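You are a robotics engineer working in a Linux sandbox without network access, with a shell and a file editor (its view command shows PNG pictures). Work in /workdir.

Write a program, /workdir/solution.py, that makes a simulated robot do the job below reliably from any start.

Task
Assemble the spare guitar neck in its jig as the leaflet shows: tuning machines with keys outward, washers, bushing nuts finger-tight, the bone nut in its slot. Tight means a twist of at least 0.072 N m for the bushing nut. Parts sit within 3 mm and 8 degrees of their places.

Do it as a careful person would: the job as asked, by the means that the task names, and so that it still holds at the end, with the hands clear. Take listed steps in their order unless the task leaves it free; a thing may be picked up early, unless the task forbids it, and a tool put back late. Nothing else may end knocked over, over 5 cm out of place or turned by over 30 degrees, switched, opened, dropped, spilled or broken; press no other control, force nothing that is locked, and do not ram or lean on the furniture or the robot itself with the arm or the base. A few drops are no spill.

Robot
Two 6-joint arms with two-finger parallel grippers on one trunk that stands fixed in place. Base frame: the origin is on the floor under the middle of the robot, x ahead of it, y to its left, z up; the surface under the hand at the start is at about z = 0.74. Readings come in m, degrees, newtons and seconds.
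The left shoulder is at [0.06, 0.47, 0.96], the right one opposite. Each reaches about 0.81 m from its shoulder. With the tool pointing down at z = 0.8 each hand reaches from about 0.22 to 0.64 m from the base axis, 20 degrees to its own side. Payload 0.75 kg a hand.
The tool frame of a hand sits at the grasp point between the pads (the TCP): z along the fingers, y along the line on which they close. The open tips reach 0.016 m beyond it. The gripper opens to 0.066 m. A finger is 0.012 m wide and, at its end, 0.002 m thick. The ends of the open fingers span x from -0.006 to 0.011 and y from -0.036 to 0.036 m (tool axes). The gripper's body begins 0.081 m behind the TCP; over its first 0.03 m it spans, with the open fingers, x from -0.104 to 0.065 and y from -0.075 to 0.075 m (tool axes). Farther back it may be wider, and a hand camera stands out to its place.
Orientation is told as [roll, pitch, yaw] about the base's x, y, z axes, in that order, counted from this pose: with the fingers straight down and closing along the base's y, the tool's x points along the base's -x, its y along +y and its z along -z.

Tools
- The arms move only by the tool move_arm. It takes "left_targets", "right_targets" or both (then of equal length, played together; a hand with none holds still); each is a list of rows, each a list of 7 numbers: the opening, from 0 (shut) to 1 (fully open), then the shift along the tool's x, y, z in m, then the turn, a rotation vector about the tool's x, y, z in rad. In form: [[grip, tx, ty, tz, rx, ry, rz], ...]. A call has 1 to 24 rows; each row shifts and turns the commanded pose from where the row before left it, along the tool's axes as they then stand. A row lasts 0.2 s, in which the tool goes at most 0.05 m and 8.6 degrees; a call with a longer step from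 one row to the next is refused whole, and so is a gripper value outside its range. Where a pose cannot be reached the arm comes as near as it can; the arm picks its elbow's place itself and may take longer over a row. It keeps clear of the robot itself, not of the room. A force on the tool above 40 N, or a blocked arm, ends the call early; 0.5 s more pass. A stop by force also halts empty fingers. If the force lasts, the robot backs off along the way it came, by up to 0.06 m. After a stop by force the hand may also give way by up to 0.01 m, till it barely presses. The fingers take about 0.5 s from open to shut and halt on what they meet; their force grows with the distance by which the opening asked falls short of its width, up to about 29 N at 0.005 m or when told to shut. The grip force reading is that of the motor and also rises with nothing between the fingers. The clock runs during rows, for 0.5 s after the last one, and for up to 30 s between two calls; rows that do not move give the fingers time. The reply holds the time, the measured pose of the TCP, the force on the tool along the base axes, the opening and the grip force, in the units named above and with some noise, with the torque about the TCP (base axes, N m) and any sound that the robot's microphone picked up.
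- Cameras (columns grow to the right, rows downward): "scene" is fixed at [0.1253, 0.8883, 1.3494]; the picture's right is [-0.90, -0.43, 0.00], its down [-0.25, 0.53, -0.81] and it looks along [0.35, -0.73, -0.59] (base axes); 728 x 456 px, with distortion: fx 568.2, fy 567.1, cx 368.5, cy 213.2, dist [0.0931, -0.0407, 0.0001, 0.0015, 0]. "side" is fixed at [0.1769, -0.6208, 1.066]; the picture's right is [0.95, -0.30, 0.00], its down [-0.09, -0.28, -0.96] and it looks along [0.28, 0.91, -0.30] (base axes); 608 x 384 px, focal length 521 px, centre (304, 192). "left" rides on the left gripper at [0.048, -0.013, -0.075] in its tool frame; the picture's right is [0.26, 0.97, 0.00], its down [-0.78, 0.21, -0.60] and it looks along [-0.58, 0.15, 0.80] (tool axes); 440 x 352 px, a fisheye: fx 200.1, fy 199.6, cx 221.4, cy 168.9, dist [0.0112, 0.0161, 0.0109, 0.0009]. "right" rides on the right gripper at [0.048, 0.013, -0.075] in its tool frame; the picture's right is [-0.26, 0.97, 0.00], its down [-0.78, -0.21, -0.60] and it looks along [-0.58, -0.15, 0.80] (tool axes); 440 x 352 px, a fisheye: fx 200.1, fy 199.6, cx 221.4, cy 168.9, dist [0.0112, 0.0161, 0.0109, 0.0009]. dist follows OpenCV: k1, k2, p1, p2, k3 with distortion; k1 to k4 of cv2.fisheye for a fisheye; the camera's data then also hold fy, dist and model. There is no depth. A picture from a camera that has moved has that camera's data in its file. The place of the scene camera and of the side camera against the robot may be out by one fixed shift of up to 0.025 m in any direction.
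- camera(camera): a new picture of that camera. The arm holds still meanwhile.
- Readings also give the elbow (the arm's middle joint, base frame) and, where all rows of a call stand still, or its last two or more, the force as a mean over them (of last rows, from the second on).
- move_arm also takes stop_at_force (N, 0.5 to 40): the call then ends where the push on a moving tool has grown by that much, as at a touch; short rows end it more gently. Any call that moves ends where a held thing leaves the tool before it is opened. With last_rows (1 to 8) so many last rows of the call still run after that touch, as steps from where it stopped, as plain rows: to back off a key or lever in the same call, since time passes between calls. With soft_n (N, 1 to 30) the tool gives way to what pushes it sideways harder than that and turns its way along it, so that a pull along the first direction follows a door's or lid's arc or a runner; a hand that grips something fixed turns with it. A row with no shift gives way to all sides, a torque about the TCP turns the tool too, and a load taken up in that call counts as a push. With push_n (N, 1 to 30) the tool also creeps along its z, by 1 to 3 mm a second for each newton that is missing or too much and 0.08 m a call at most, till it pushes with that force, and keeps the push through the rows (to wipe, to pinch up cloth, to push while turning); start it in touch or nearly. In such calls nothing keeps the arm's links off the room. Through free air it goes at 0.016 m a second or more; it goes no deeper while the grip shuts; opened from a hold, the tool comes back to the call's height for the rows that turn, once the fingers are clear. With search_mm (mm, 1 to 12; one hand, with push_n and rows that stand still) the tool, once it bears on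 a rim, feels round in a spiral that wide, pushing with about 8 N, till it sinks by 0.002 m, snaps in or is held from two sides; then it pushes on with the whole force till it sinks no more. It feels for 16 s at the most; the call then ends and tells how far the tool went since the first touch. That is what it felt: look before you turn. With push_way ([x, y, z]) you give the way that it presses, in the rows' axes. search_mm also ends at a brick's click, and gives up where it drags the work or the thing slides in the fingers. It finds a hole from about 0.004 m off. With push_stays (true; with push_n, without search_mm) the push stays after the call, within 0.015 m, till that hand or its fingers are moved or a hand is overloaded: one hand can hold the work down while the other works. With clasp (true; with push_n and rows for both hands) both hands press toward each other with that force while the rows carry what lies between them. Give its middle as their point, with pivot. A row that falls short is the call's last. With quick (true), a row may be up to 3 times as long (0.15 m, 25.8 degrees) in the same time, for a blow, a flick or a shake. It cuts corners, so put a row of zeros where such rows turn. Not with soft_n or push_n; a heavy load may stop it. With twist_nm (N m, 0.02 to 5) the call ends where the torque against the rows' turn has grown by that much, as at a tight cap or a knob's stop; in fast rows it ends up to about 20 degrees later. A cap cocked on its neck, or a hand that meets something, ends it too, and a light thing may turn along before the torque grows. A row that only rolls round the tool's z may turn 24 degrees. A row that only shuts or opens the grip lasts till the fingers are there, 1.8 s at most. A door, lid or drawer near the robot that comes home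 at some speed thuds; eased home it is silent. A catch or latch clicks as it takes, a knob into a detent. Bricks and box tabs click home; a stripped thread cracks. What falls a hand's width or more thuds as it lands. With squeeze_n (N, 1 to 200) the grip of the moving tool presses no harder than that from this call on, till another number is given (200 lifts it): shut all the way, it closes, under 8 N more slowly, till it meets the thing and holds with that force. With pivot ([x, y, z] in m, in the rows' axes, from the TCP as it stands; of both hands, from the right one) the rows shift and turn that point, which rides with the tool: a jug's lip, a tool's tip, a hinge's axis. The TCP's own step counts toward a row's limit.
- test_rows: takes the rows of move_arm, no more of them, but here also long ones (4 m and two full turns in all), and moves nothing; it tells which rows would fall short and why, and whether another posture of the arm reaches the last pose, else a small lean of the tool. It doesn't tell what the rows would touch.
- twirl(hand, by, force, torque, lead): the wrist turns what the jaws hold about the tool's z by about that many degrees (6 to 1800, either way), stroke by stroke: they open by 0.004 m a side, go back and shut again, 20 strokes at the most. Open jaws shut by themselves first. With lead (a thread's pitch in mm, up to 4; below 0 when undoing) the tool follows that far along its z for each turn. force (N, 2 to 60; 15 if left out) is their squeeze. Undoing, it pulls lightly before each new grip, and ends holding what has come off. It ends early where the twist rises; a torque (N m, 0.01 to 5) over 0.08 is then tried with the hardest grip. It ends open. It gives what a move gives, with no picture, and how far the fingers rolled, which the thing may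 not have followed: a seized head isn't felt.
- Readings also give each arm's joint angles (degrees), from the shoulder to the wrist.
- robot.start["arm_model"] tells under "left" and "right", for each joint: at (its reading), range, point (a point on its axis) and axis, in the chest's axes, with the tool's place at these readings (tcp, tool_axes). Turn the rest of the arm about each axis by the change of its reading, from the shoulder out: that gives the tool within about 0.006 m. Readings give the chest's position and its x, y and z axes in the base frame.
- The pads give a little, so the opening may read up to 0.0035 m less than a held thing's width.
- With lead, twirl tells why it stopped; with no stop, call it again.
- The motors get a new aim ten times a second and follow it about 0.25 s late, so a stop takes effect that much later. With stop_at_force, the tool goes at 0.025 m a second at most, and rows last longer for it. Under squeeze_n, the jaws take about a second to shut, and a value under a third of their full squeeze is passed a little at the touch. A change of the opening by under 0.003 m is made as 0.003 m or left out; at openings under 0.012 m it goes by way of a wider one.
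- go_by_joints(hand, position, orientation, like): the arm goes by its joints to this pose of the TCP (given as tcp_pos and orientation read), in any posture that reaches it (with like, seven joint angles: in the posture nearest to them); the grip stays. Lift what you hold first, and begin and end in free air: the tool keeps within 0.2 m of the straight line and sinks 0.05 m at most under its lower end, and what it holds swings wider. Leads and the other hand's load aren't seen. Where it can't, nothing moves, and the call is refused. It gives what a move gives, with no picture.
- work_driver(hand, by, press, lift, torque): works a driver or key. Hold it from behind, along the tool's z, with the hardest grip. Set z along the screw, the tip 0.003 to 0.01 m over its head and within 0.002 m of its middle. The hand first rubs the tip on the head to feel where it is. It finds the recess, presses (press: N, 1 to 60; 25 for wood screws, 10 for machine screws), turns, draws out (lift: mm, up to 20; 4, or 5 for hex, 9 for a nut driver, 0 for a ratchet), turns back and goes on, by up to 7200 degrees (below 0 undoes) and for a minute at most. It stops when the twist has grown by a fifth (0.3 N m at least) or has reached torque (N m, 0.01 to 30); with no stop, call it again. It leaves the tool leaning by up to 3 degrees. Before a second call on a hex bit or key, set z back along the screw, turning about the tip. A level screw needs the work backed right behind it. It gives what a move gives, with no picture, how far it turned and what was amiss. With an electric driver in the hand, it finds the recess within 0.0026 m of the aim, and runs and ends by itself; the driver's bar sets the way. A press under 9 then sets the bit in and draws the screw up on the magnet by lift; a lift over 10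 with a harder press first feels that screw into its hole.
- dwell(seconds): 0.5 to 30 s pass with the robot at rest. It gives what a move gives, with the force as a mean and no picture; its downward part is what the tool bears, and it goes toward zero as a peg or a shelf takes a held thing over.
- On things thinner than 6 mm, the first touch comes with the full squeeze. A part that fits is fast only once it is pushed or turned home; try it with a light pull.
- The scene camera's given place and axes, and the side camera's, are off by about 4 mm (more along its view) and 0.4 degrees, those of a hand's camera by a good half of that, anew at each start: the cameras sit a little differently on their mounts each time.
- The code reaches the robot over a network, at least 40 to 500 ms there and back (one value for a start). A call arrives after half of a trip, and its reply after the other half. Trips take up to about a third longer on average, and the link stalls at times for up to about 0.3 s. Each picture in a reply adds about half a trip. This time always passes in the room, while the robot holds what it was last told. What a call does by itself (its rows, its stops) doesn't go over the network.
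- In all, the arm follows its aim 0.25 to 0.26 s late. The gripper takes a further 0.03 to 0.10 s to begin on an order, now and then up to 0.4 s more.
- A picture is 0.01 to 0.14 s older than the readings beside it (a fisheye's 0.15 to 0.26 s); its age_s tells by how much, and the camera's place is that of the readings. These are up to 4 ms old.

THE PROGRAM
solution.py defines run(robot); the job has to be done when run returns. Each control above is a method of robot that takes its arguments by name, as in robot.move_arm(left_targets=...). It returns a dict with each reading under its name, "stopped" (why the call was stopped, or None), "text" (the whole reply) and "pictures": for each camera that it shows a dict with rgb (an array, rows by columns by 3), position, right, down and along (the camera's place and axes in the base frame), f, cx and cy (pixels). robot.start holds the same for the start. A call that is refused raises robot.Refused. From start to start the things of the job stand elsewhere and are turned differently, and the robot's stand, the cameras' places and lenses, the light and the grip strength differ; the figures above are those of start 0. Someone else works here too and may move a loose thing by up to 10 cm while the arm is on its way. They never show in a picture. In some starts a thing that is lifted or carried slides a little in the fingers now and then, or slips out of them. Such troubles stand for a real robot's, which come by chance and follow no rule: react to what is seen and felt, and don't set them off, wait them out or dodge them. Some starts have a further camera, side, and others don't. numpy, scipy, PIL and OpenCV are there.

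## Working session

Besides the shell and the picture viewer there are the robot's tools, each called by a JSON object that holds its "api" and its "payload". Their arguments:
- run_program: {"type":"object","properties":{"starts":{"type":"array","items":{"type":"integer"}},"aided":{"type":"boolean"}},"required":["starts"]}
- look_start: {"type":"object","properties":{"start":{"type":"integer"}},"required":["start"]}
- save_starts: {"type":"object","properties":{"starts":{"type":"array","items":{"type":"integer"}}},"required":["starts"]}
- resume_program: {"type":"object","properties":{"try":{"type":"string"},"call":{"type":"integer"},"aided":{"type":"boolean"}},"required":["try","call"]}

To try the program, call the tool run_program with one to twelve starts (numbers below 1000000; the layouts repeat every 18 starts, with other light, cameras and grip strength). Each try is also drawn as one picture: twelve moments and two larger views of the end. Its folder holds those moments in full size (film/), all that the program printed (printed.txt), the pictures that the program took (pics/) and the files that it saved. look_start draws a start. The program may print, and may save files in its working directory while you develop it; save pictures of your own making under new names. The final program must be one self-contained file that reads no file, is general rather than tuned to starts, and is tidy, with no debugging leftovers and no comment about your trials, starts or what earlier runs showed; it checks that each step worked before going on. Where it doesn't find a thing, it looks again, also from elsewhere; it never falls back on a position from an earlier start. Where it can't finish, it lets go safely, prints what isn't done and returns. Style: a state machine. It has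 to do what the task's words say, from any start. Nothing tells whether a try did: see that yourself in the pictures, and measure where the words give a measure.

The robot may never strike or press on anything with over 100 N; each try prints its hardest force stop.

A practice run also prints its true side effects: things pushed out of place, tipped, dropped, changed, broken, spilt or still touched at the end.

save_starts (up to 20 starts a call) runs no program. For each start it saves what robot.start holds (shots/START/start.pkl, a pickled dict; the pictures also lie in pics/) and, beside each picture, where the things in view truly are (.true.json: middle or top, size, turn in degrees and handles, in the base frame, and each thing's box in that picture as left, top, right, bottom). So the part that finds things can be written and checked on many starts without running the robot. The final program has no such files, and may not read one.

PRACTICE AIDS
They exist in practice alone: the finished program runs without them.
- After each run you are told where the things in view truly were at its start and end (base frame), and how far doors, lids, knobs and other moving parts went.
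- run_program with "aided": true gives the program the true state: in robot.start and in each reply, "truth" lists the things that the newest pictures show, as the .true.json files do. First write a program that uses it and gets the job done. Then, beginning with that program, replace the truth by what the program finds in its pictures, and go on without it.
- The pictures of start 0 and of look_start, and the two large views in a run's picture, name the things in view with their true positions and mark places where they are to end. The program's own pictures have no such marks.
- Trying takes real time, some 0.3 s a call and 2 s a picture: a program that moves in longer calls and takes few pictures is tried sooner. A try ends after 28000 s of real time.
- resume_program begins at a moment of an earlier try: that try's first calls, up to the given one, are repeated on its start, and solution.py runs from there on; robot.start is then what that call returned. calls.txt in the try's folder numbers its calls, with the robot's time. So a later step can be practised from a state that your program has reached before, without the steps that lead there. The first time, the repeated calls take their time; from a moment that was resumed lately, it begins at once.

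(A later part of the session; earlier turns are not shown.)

```bash
cd /workdir; wc -l src/*; cat build.py; ls exp dev runs | head -150
```

```text
   216 src/a_geometry.py
   279 src/b_kit.py
   292 src/c_hand.py
   301 src/d_arm.py
   252 src/e_parts.py
   257 src/f_shop.py
   216 src/g_skills.py
   151 src/h_neck.py
   167 src/i_fasten.py
    64 src/j_bone.py
   129 src/k_survey.py
    79 src/l_finder.py
   129 src/m_job.py
  2532 total
import sys,glob
parts=[open(f).read() for f in sorted(glob.glob('/workdir/src/*.py'))]
out='/workdir/solution.py'
args=sys.argv[1:]
open('/workdir/dev/sol.py','w').write(''.join(parts)+'\n\ndef debug(*a): pass\ndef milestone(*a): pass\n')
if args!=['lib']:
    if args and args!=['final']: parts+=['\n\n'+open('/workdir/exp/hooks.py').read()]+['\n\n'+open(a).read() for a in args if a!='dev']
    open(out,'w').write(''.join(parts)); compile(''.join(parts),out,'exec')
dev:
ba.py
base0.py
base1.py
cam0.py
data.py
ed.py
kfit.py
kin0.py
logs.py
mock.py
mont.py
plot.py
pp.py
py
slips.py
sol.py
trk0.py

exp:
b1.py
common.py
e1.py
e1b.py
e2.py
hooks.py
l1.py
m1.py
m2.py
m3.py
n1.py
n2.py
n3.py
n4.py
n5.py
nk.py
notight.py
res.py
s1.py
slip1.py
t1.py
u1.py
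u2.py
u3.py
u4.py
u5.py
u6.py
u7.py
u8.py
u9.py
v1.py
w1.py
w2.py
w3.py
wk.py

runs:
002_start0
004_start0
005_start0
005_start20
006_start0
006_start20
007_start0
008_start0
008_start13
008_start23
009_start0
010_start0
011_start0
012_start0
013_start0
014_start0
014_start23
015_start0
016_start0
016_start23
017_start23
018_start0
018_start23
019_start0
020_start0
021_start0
022_start0
023_start0
024_start0
025_start0
026_start0
027_start0
028_start0
029_start0
030_start0
031_start0
032_start0
033_start0
034_start0
035_start0
036_start1
036_start10
036_start5
037_start0
038_start0
039_start0
039_start1
039_start2
040_start0
041_start0
042_start0
043_start0
044_start0
045_start0
046_start0
047_start0
048_start11
048_start23
048_start3
048_start7
049_start116
049_start154
049_start174
049_start193
049_start212
049_start231
049_start269
049_start56
049_start76
049_start96
050_start0
050_start11
050_start13
050_start23
051_start0
051_start11
051_start13
051_start23
052_start1
052_start11
052_start12
052_start13
052_start14
052_start2
052_start3
052_start4
052_start5
052_start8
053_start11
054_start11
055_start11
```

```bash
cd /workdir; cat src/a_geometry.py src/b_kit.py
```

```text
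"""Assemble the spare guitar neck in its jig.

Lengths are in millimetres and poses are 4 x 4 matrices. The world frame is the jig's: its origin lies on the
table under the middle of the pocket plate, y points to the heel's cradle and z up.
"""
import copy
import functools
import itertools

import cv2
import numpy as np
from scipy.optimize import linear_sum_assignment
from scipy.spatial.transform import Rotation

X, Y, Z = np.eye(3)


class Trouble(Exception):
    """A step did not work out; it may be tried again."""


class Stopped(Trouble):
    """The robot ended a move early."""


class Missing(Trouble):
    """No part of the kind that comes next is known."""


# ---------------------------------------------------------------- poses

def shift(x=0.0, y=0.0, z=0.0):
    pose = np.eye(4)
    pose[:3, 3] = x, y, z
    return pose


def turn(axis, degrees):
    pose = np.eye(4)
    pose[:3, :3] = cv2.Rodrigues(np.radians(degrees) * np.asarray(axis, float))[0]
    return pose


def inverse(pose):
    result = np.eye(4)
    result[:3, :3] = pose[:3, :3].T
    result[:3, 3] = -pose[:3, 3] @ pose[:3, :3]
    return result


def carry(pose, points):
    return np.asarray(points, float) @ pose[:3, :3].T + pose[:3, 3]


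def nudge(pose, step):
    """Shift a pose and turn it about its own origin; the six numbers are along the outer axes."""
    result = pose.copy()
    result[:3, :3] = cv2.Rodrigues(np.asarray(step[3:], float))[0] @ pose[:3, :3]
    result[:3, 3] += step[:3]
    return result


def step_between(start, end):
    """The step with which nudge takes start to end."""
    return np.r_[end[:3, 3] - start[:3, 3], Rotation.from_matrix(end[:3, :3] @ start[:3, :3].T).as_rotvec()]


def heading(pose):
    return np.degrees(np.arctan2(pose[1, 0], pose[0, 0]))


def tilt_of(pose):
    return np.degrees(np.arccos(np.clip(pose[2, 2], -1, 1)))


def wrap(degrees, period=360.0):
    return (degrees + period / 2) % period - period / 2


def upright(x, y, z, yaw=0.0):
    return shift(x, y, z) @ turn(Z, yaw)


def pointing(yaw, lean):
    """A tool that points down and, by lean degrees, toward yaw. The fingers close across that way."""
    return turn(Z, yaw) @ turn(Y, 180 - lean)


def norm(vectors):
    return np.linalg.norm(vectors, axis=-1)


# ---------------------------------------------------------------- pictures

def sample(image, pixels, interpolation):
    flat = np.asarray(pixels, np.float32).reshape(-1, 2)
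    padded = np.resize(flat, (-(-len(flat) // 512), 512, 2))
    values = cv2.remap(image, padded, None, interpolation, borderMode=cv2.BORDER_REPLICATE)
    return values.reshape(-1, 3)[:len(flat)].reshape(np.shape(pixels)[:-1] + (3,))


class Picture:
    """One picture with its lens and the pose of its camera."""

    def __init__(self, data):
        self.image = np.asarray(data['rgb'], np.float32)
        self.focal = np.array([data['f'], data.get('fy', data['f'])])
        self.centre = np.array([data['cx'], data['cy']]) - 0.5
        self.fisheye = data.get('model') == 'fisheye'
        self.distortion = data.get('dist', [0.0] * 5)
        self.pose = shift(*1000 * np.array(data['position']))
        self.pose[:3, :3] = Rotation.from_matrix(np.array([data['right'], data['down'], data['along']]).T).as_matrix()
        rows, columns = np.indices(self.image.shape[:2])
        self.clear = np.hypot(columns - self.centre[0], rows - self.centre[1]) < (
            1.11 * self.focal[0] if self.fisheye else np.inf)
        self.gain = self._gain()

    @property
    def eye(self):
        return self.pose[:3, 3]

    def _gain(self):
        """Logarithm of the exposure and colour cast, read off the pale table."""
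        pixels = self.image[::3, ::3].reshape(-1, 3)
        logs = np.log(pixels + 8)
        warmth, light = logs[:, 0] - logs[:, 2], logs.mean(1)
        pale = (light > np.percentile(light, 60)) & (warmth > -0.1) & (warmth < 0.42) & (pixels.max(1) < 250)
        if pale.sum() < 100:
            return np.zeros(3)
        pale &= (warmth >= np.percentile(warmth[pale], 30)) & (light >= np.percentile(light[pale], 30))
        return np.median(logs[pale], 0) - COLOURS['table']

    def _bend(self, angle):
        k, square = self.distortion, angle * angle
        return 1 + square * (k[0] + square * (k[1] + square * (k[2] + square * k[3])))

    def project(self, points, pose=None):
        pose = self.pose if pose is None else pose
        local = (np.asarray(points, float) - pose[:3, 3]) @ pose[:3, :3]
        if self.fisheye:
            radius = norm(local[..., :2]) + 1e-9
            angle = np.arctan2(radius, local[..., 2])
            return local[..., :2] * (angle * self._bend(angle) / radius)[..., None] * self.focal + self.centre
        flat = np.clip(local[..., :2] / np.maximum(local[..., 2:], 1e-6), -1, 1)
        square = (flat * flat).sum(-1, keepdims=True)
        return flat * (1 + square * (self.distortion[0] + square * self.distortion[1])) * self.focal + self.centre

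    def rays(self, pixels):
        """Directions of sight through pixels of a hand's camera."""
        flat = (np.asarray(pixels, float) - self.centre) / self.focal
        radius = norm(flat) + 1e-9
        angle = radius
        for _ in range(5):
            angle = radius / self._bend(np.minimum(angle, 1.5))
        local = np.concatenate([flat * (np.sin(angle) / radius)[..., None], np.cos(angle)[..., None]], -1)
        return local @ self.pose[:3, :3].T

    def on_level(self, pixels, height):
        rays = self.rays(pixels)
        return self.eye + rays * ((height - self.eye[2]) / rays[..., 2:])

    def read(self, pixels):
        """Colours at pixels, in an array of their shape."""
        return np.maximum(sample(self.image, pixels, cv2.INTER_CUBIC), 0)

    @functools.lru_cache(6)
    def _tensor(self):
        logs = cv2.GaussianBlur(np.log(self.image + 30), (0, 0), 0.6)
        logs = cv2.resize(logs, None, fx=2, fy=2, interpolation=cv2.INTER_CUBIC)
        right, down = (cv2.Sobel(logs, -1, *order, scale=0.25) for order in ((1, 0), (0, 1)))
        return np.stack([(right * right).mean(2), (right * down).mean(2), (down * down).mean(2)], -1)

    def clutter(self):
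        """How strongly edges run in all directions near each pixel, as they do on a small part."""
        tensor = cv2.GaussianBlur(cv2.resize(self._tensor(), None, fx=0.5, fy=0.5, interpolation=cv2.INTER_AREA), (0, 0), 3)
        right, both, down = tensor.transpose(2, 0, 1)
        return np.sqrt(np.maximum((right + down) / 2 - np.hypot((right - down) / 2, both), 0))

    def view_of(self, points):
        """How well the picture shows these points: the nearer and the steeper, the better."""
        rays = self.eye - points
        return self.shows(self.project(points)) * (rays[..., 2] / norm(rays)) ** 6 * (200 / norm(rays)) ** 2

    def edges(self, pixels):
        """Products of the slopes of brightness at pixels: right by right, right by down and down by down."""
        return sample(self._tensor(), 2 * pixels + 0.5, cv2.INTER_LINEAR)

    def balance(self, colours):
        """Logarithms of colours, freed from exposure and cast."""
        return np.log(colours + 8) - self.gain

    def shows(self, pixels, border=3):
        height, width = self.clear.shape
        columns, rows = np.rint(pixels[..., 0]).astype(int), np.rint(pixels[..., 1]).astype(int)
        inside = (columns >= border) & (columns < width - border) & (rows >= border) & (rows < height - border)
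        return inside & self.clear[np.clip(rows, 0, height - 1), np.clip(columns, 0, width - 1)]

    def gradient(self, points, normals, pose=None):
        """How far the image of each point goes along its normal for a step of one mm along x, y and z."""
        pixels = self.project(points, pose)
        return np.stack([((self.project(points + 0.01 * axis, pose) - pixels) * normals).sum(-1) * 100
                         for axis in (X, Y, Z)], -1)


def colour_distance(logs, expected):
    """Squared distance of balanced colours, which forgives shade more than hue."""
    difference = logs - expected
    shade = difference.mean(-1)
    return ((difference - shade[..., None]) ** 2).sum(-1) / 0.16 ** 2 + (shade / 0.55) ** 2


def summit(values, index):
    """Where, between the samples, the peak near index lies in each row of values."""
    rows = np.arange(len(index))
    before, peak, after = values[rows, index - 1], values[rows, index], values[rows, index + 1]
    return index + np.clip(0.5 * (before - after) / np.minimum(before - 2 * peak + after, -1e-6), -1, 1)


# ---------------------------------------------------------------- the kit's shapes

COLOURS = {name: np.log(np.array(rgb) + 8.0) for name, rgb in dict(
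    table=(215, 205, 180), jig=(135, 90, 60), board=(180, 120, 65), plate=(58, 84, 138), maple=(238, 192, 118),
    rosewood=(78, 52, 46), felt=(36, 92, 52), hole=(60, 52, 48), plank=(125, 85, 45)).items()}

POSTS = [(x, y) for x in (23.0, -23.0) for y in (40.0, 0.0, -40.0)]
PLATE_TOP, POCKET_FLOOR, POCKET_HALF = 22.0, 19.4, 10.3
BOARD_TOP, PEG_SHOULDER, PEDESTAL = 7.7, 16.0, 15.3
REST_TOP = 22.0
HEAD_THICKNESS = 12.8
NECK_SEATED = shift(z=31.0)
SLOT, SLOT_FLOOR, LIP_TOP, FRETBOARD_TOP = (95.0, 100.3), 18.0, 21.2, 23.5


def pocket_pose(post):
    return upright(*post, POCKET_FLOOR, 0 if post[0] > 0 else 180)


def rectangle(x0, x1, y0, y1):
    return np.array([[x0, y0], [x1, y0], [x1, y1], [x0, y1]], float)


def circle(radius, count=12):
    angles = np.arange(count) * 2 * np.pi / count
    return radius * np.c_[np.cos(angles), np.sin(angles)]


class Prism:
    """An upright convex prism; a pit is one that is cut into the top of its host."""

    def __init__(self, outline, bottom, top, material=None, edges='', host=None):
        self.outline, self.bottom, self.top = np.asarray(outline, float), bottom, top
        self.material, self.host = material, host
        sides = np.roll(self.outline, -1, 0) - self.outline
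        walls = np.c_[sides[:, 1], -sides[:, 0], np.zeros(len(sides))] / norm(sides)[:, None]
        self.normals = np.r_[[Z, -Z], walls]
        self.levels = np.r_[top, -bottom, (walls[:, :2] * self.outline).sum(1)]
        self.upper, self.lower = (np.c_[self.outline, np.full(len(sides), level)] for level in (top, bottom))
        pairs = {'t': (self.upper, np.roll(self.upper, -1, 0)), 'b': (self.lower, np.roll(self.lower, -1, 0)),
                 'v': (self.lower, self.upper)}
        self.edges = [edge for kind in edges for edge in zip(*pairs[kind])]

    def crossing(self, eye, rays):
        """Distance and face at which each ray enters, and the same where it leaves."""
        slope = rays @ self.normals.T
        distance = (self.levels - self.normals @ eye) / np.where(np.abs(slope) < 1e-12, 1e-12, slope)
        entries, exits = np.where(slope < 0, distance, -np.inf), np.where(slope >= 0, distance, np.inf)
        return entries.max(1), entries.argmax(1), exits.min(1), exits.argmin(1)


class Body:
    """A rigid thing made of prisms, with points strewn along the edges by which it is tracked.

    Its details count only as obstacles.
    """

    def __init__(self, prisms, details=()):
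        self.prisms, self.pose = prisms, np.eye(4)
        self.solids = [prism for prism in prisms if prism.host is None] + list(details)
        self.corners = np.concatenate([np.r_[prism.lower, prism.upper] for prism in self.solids])
        points, ways = [np.zeros((0, 3))], [np.zeros((0, 3))]
        for start, end in (edge for prism in prisms for edge in prism.edges):
            count = int(np.ceil(norm(end - start)))
            points.append(start + (end - start) * (np.arange(count)[:, None] + 0.5) / count)
            ways.append(np.tile((end - start) / count, (count, 1)))
        self.points, self.ways = np.concatenate(points), np.concatenate(ways)


def make_jig():
    plate = Prism(rectangle(-40, 40, -62, 62), 10, PLATE_TOP, 'plate', 'tbv')
    pocket = rectangle(-POCKET_HALF, POCKET_HALF, -POCKET_HALF, POCKET_HALF)
    return Body([Prism(rectangle(-42, 42, -79.8, 582.2), 0, 10, 'jig', 'tbv'), plate,
                 Prism(rectangle(-40, 40, 511, 560.5), 10, 29.4, 'felt', 'tbv'),
                 Prism(rectangle(-40, -32.7, 511, 560.5), 29.4, 42.6, 'jig', 'tbv'),
                 Prism(rectangle(32.7, 40, 511, 560.5), 29.4, 42.6, 'jig', 'tbv')]
                + [Prism(pocket + post, POCKET_FLOOR, PLATE_TOP, 'plate', 'tb', plate) for post in POSTS])


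def make_board():
    """The parts board with its brass pins, its stepped pegs and the bone nut's pedestal."""
    rows = np.arange(-75, 106, 36)
    return Body([Prism(rectangle(-40, 40, -145, 145), 0, BOARD_TOP, 'board', 'tbv')],
                [Prism(circle(radius, 8) + (x, y), BOARD_TOP, top) for y in rows
                 for x, radius, top in ((-20, 2.3, 16), (20, 5.5, PEG_SHOULDER), (20, 3.3, 21))]
                + [Prism(rectangle(-9, 9, -118, -108), BOARD_TOP, 15)])


def make_neck():
    """The neck's origin lies under the headstock, in the middle of its six holes."""
    half = [(25.5, -83.4), (38.2, -66.2), (38.8, -15), (37.3, 57.8), (21.8, 89.8)]
    head = Prism([(0, -90.2)] + half + [(-x, y) for x, y in half[::-1]], 0, HEAD_THICKNESS, 'maple', 'tb')
    fretboard = [(21, SLOT[1]), (27.7, 570.7), (-27.7, 570.7), (-21, SLOT[1])]
    shaft = [(21, 89.8)] + fretboard[1:3] + [(-21, 89.8)]
    return Body([head, Prism(fretboard, SLOT_FLOOR, FRETBOARD_TOP, 'rosewood', 't'), Prism(shaft, 6, SLOT_FLOOR, 'maple'),
                 Prism(rectangle(-21, 21, 91.5, SLOT[0]), SLOT_FLOOR, LIP_TOP, 'rosewood')])


def make_rest():
    return Body([Prism(rectangle(-33, 33, 60, 87), 0, REST_TOP, 'felt'),
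                 Prism(rectangle(-33, 33, 510, 540), 0, REST_TOP, 'felt'),
                 Prism(rectangle(-21, 21, 85, 515), 0, 6, 'plank')])


def clearance(points, room, bodies):
    """How much more room than they need the points have from the bodies, up to 10 mm."""
    least = 10.0
    for body in bodies:
        local = carry(inverse(body.pose), points)
        low, high = local.min(0) - 16, local.max(0) + 16
        for prism in body.solids:
            if (prism.upper.max(0) > low).all() and (prism.lower.min(0) < high).all():
                least = min(least, ((local @ prism.normals.T - prism.levels).max(1) - room).min())
    return least


def trace(bodies, eye, rays):
    """Number of the face that each ray meets (0 for the table), its colour and its distance."""
    distance = np.where(rays[:, 2] < -1e-3, eye[2] / np.maximum(-rays[:, 2], 1e-3), np.inf)
    face, colour = np.zeros(len(rays), int), np.tile(COLOURS['table'], (len(rays), 1))
    numbers = {}
    for body in bodies:
        local_eye, local_rays = carry(inverse(body.pose), eye), rays @ body.pose[:3, :3]
        for prism in body.prisms:
            numbers[prism] = number = 32 * (len(numbers) + 1)
            if prism.host is None:
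                near, entry, far, _ = prism.crossing(local_eye, local_rays)
                met = (near < far) & (near > 0) & (near < distance)
                distance[met], face[met] = near[met], number + entry[met]
                colour[met] = COLOURS[prism.material] - 0.45 * (entry[met, None] > 0)
            else:
                over = np.flatnonzero(face == numbers[prism.host])
                near, entry, far, way_out = prism.crossing(local_eye, local_rays[over])
                met = (near < far) & (entry == 0)
                face[over[met]] = number + way_out[met] * (prism.material != 'hole')
                colour[over[met]] = COLOURS[prism.material] - 0.2 - 0.6 * (way_out[met, None] > 1)
    return face, colour, distance


def visible_edges(picture, bodies, spacing=5.0, room=3.0):
    """Points on the bodies' edges that the picture should show well, with the colours on either side."""
    points = np.concatenate([carry(body.pose, body.points) for body in bodies])
    ways = np.concatenate([body.ways @ body.pose[:3, :3].T for body in bodies])
    owner = np.concatenate([np.full(len(body.points), index) for index, body in enumerate(bodies)])
    pixels = picture.project(points)
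    along = picture.project(points + ways) - pixels
    length = norm(along) + 1e-9
    chosen = np.diff(np.floor(np.cumsum(np.minimum(length, spacing)) / spacing), prepend=-1) > 0
    chosen &= picture.shows(pixels, 5)
    points, owner, pixels = points[chosen], owner[chosen], pixels[chosen]
    normals = along[chosen, ::-1] / length[chosen, None] * [-1, 1]
    across = np.array([-room, -room / 2, -0.15, 0.15, room / 2, room])
    rays = picture.rays(pixels[:, None] + across[:, None] * normals[:, None]).reshape(-1, 3)
    face, colour, distance = trace(bodies, picture.eye, rays)
    face, colour, distance = face.reshape(-1, 6), colour.reshape(-1, 6, 3), distance.reshape(-1, 6)
    good = (face[:, :3] == face[:, 2:3]).all(1) & (face[:, 3:] == face[:, 3:4]).all(1) & (face[:, 2] != face[:, 3])
    good &= np.abs(colour[:, 1] - colour[:, 4]).max(1) > 0.1
    good &= np.abs(distance[:, 2:4].min(1) - norm(points - picture.eye)) < 5
    return points[good], owner[good], pixels[good], normals[good], colour[good, 1], colour[good, 4]


def match_edges(picture, pixels, normals, before, after, reach):
    """How far along its normal each edge is found, and how much that is to be trusted."""
    across = np.arange(-reach - 3, reach + 3.01, 0.5)
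    line = pixels[:, None] + across[:, None] * normals[:, None]
    sideways = 1.5 * (normals[:, ::-1] * [1, -1])[:, None]
    profile = (picture.read(line - sideways) + picture.read(line) + picture.read(line + sideways)) / 3
    logs = picture.balance(profile)

    def mean(values, offsets):
        return sum(values[:, 6 + offset:len(across) - 6 + offset] for offset in offsets) / len(offsets)

    first, second = mean(logs, (-5, -4, -3)), mean(logs, (3, 4, 5))
    likeness = np.exp(-0.25 * (colour_distance(first, before[:, None]) + colour_distance(second, after[:, None])))
    change = (after - before)[:, None]
    likeness *= np.clip(((second - first) * change).sum(2) / (change ** 2).sum(2) / 0.6, 0, 1)
    way = np.exp(after) - np.exp(before)
    slope = ((mean(profile, (1, 2)) - mean(profile, (-2, -1))) * (way / norm(way)[:, None])[:, None]).sum(2)
    inner, places = slope[:, 1:-1], across[7:-7]
    peaks = (inner > slope[:, :-2]) & (inner >= slope[:, 2:]) & (inner > 4)
    score = peaks * likeness[:, 1:-1] * np.sqrt(np.maximum(inner, 0)) * np.exp(-0.5 * (places / (0.8 * reach)) ** 2)
    best, rows = score.argmax(1) + 1, np.arange(len(pixels))
    trust = np.minimum(1, 2 * likeness[rows, best]) * np.clip(slope[rows, best] / 25, 0.1, 1)
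    trust *= (score.max(1) > 0) & (likeness[rows, best] > 0.12)
    return across[6] + 0.5 * summit(slope, best), trust


def align(picture, bodies, covariance):
    """Move the camera and the bodies, whose steps have this covariance, till their edges lie on the picture's.

    Returns the steps, the information that the picture gave on them and the share of each body's edges that fit.
    """
    starts = [picture.pose] + [body.pose for body in bodies]
    prior = np.linalg.inv(covariance + 1e-12 * np.eye(len(covariance)))
    steps, reach, rounds = np.zeros(len(prior)), None, 0
    while rounds < 2:
        points, owner, pixels, normals, before, after = visible_edges(picture, bodies)
        if len(points) < 12:
            return steps, 0 * prior, [(0, 0)] * len(bodies)
        slope = picture.gradient(points, normals)
        jacobian = np.hstack([-slope, -np.cross(points - picture.eye, slope)]
                             + [np.c_[slope, np.cross(points - body.pose[:3, 3], slope)] * (owner == index)[:, None]
                                for index, body in enumerate(bodies)])
        spread = np.percentile(np.sqrt(((jacobian @ covariance) * jacobian).sum(1)), 90)
        reach = np.clip(round(3 * spread), 3, 30) if reach is None else max(round(0.6 * reach), 3)
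        rounds += reach == 3
        found, trust = match_edges(picture, pixels, normals, before, after, reach)
        change = np.zeros(len(prior))
        for scale in np.geomspace(reach, max(0.5, reach / 6), 8):
            weights = trust / (1 + ((found - jacobian @ change) / scale) ** 2) ** 2 / scale ** 2
            information = jacobian.T @ (jacobian * weights[:, None])
            change = np.linalg.solve(information + prior, jacobian.T @ (weights * found) - prior @ steps)
        steps = steps + change
        for index, thing in enumerate([picture] + bodies):
            thing.pose = nudge(starts[index], steps[6 * index:6 * index + 6])
    fits = (trust > 0) & (np.abs(found - jacobian @ change) < 0.8)
    return steps, information, [(fits[owner == index].sum(), (owner == index).sum()) for index in range(len(bodies))]


def likeness_map(pictures, points, material):
    """How much the pictures show a material's colour at these points."""
    sums, weights = 0.3 * 0.02, 0.02
    for picture in pictures:
        pixels = picture.project(points)
        weight = picture.view_of(points) if picture.fisheye else picture.shows(pixels)
        sums = sums + weight * np.exp(-0.25 * colour_distance(picture.balance(picture.read(pixels)), COLOURS[material]))
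        weights = weights + weight
    return (sums / weights).astype(np.float32)


def table_grid(area, cell):
    return np.stack(np.meshgrid(np.arange(area[0], area[1], cell), np.arange(area[2], area[3], cell), [0.0],
                                indexing='ij'), -1)[:, :, 0]


def search_body(pictures, body, level, area, yaws, taken=(), cell=4.0):
    """Slide and turn the colours of a body's top faces over the pictures, past the places that other bodies take.

    Returns the score and the pose of the best place.
    """
    grid = table_grid(area, cell)
    solids = sorted((prism for prism in body.prisms if prism.host is None and prism.edges), key=lambda prism: prism.top)
    free = surface(grid, taken) == 0
    layers = [likeness_map(pictures, grid, 'table')]
    layers += [likeness_map(pictures, grid + (level + prism.top) * Z, prism.material) * free for prism in solids]
    corners = np.concatenate([prism.upper for prism in solids])
    middle = (corners.min(0) + corners.max(0)) / 2 * [1, 1, 0]

    def best_place(yaw):
        pose = turn(Z, yaw) @ shift(*-middle)
        half = np.ceil(np.abs(carry(pose, corners)[:, :2]).max(0) / cell).astype(int) + 4
        labels = np.zeros(2 * half + 1, np.uint8)
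        for index, prism in enumerate(solids):
            outline = np.rint(16 * (carry(pose, prism.upper)[:, :2] / cell + half)[:, ::-1]).astype(np.int32)
            cv2.fillConvexPoly(labels, outline, index + 1, shift=4)
        masks = [(labels == 0) & (cv2.dilate(labels, np.ones((7, 7))) > 0)]
        masks += [labels == index + 1 for index in range(len(solids))]
        shares, score = np.sqrt([mask.sum() for mask in masks]), 1.0
        for layer, mask, share in zip(layers, masks, shares):
            mean = cv2.filter2D(layer, -1, mask.astype(np.float32) / max(share ** 2, 1), borderType=cv2.BORDER_CONSTANT)
            score = score * (np.maximum(mean, 0) + 0.02) ** (share / shares.sum())
        return float(score.max()), shift(*grid[np.unravel_index(score.argmax(), score.shape)] + level * Z) @ pose

    rough = max(map(best_place, yaws), key=lambda entry: entry[0])
    return max(map(best_place, heading(rough[1]) + np.arange(-3, 3.1, 0.5)), key=lambda entry: entry[0])


def surface(points, bodies):
    """Height of the bodies' tops, or of the table, under these points."""
    heights = np.zeros(np.shape(points)[:-1])
    for body in bodies:
        local = carry(inverse(body.pose), points)
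        for prism in body.prisms:
            if prism.host is None:
                inside = (local @ prism.normals[2:].T - prism.levels[2:]).max(-1) < 0
                heights = np.maximum(heights, inside * (body.pose[2, 3] + prism.top))
    return heights
```

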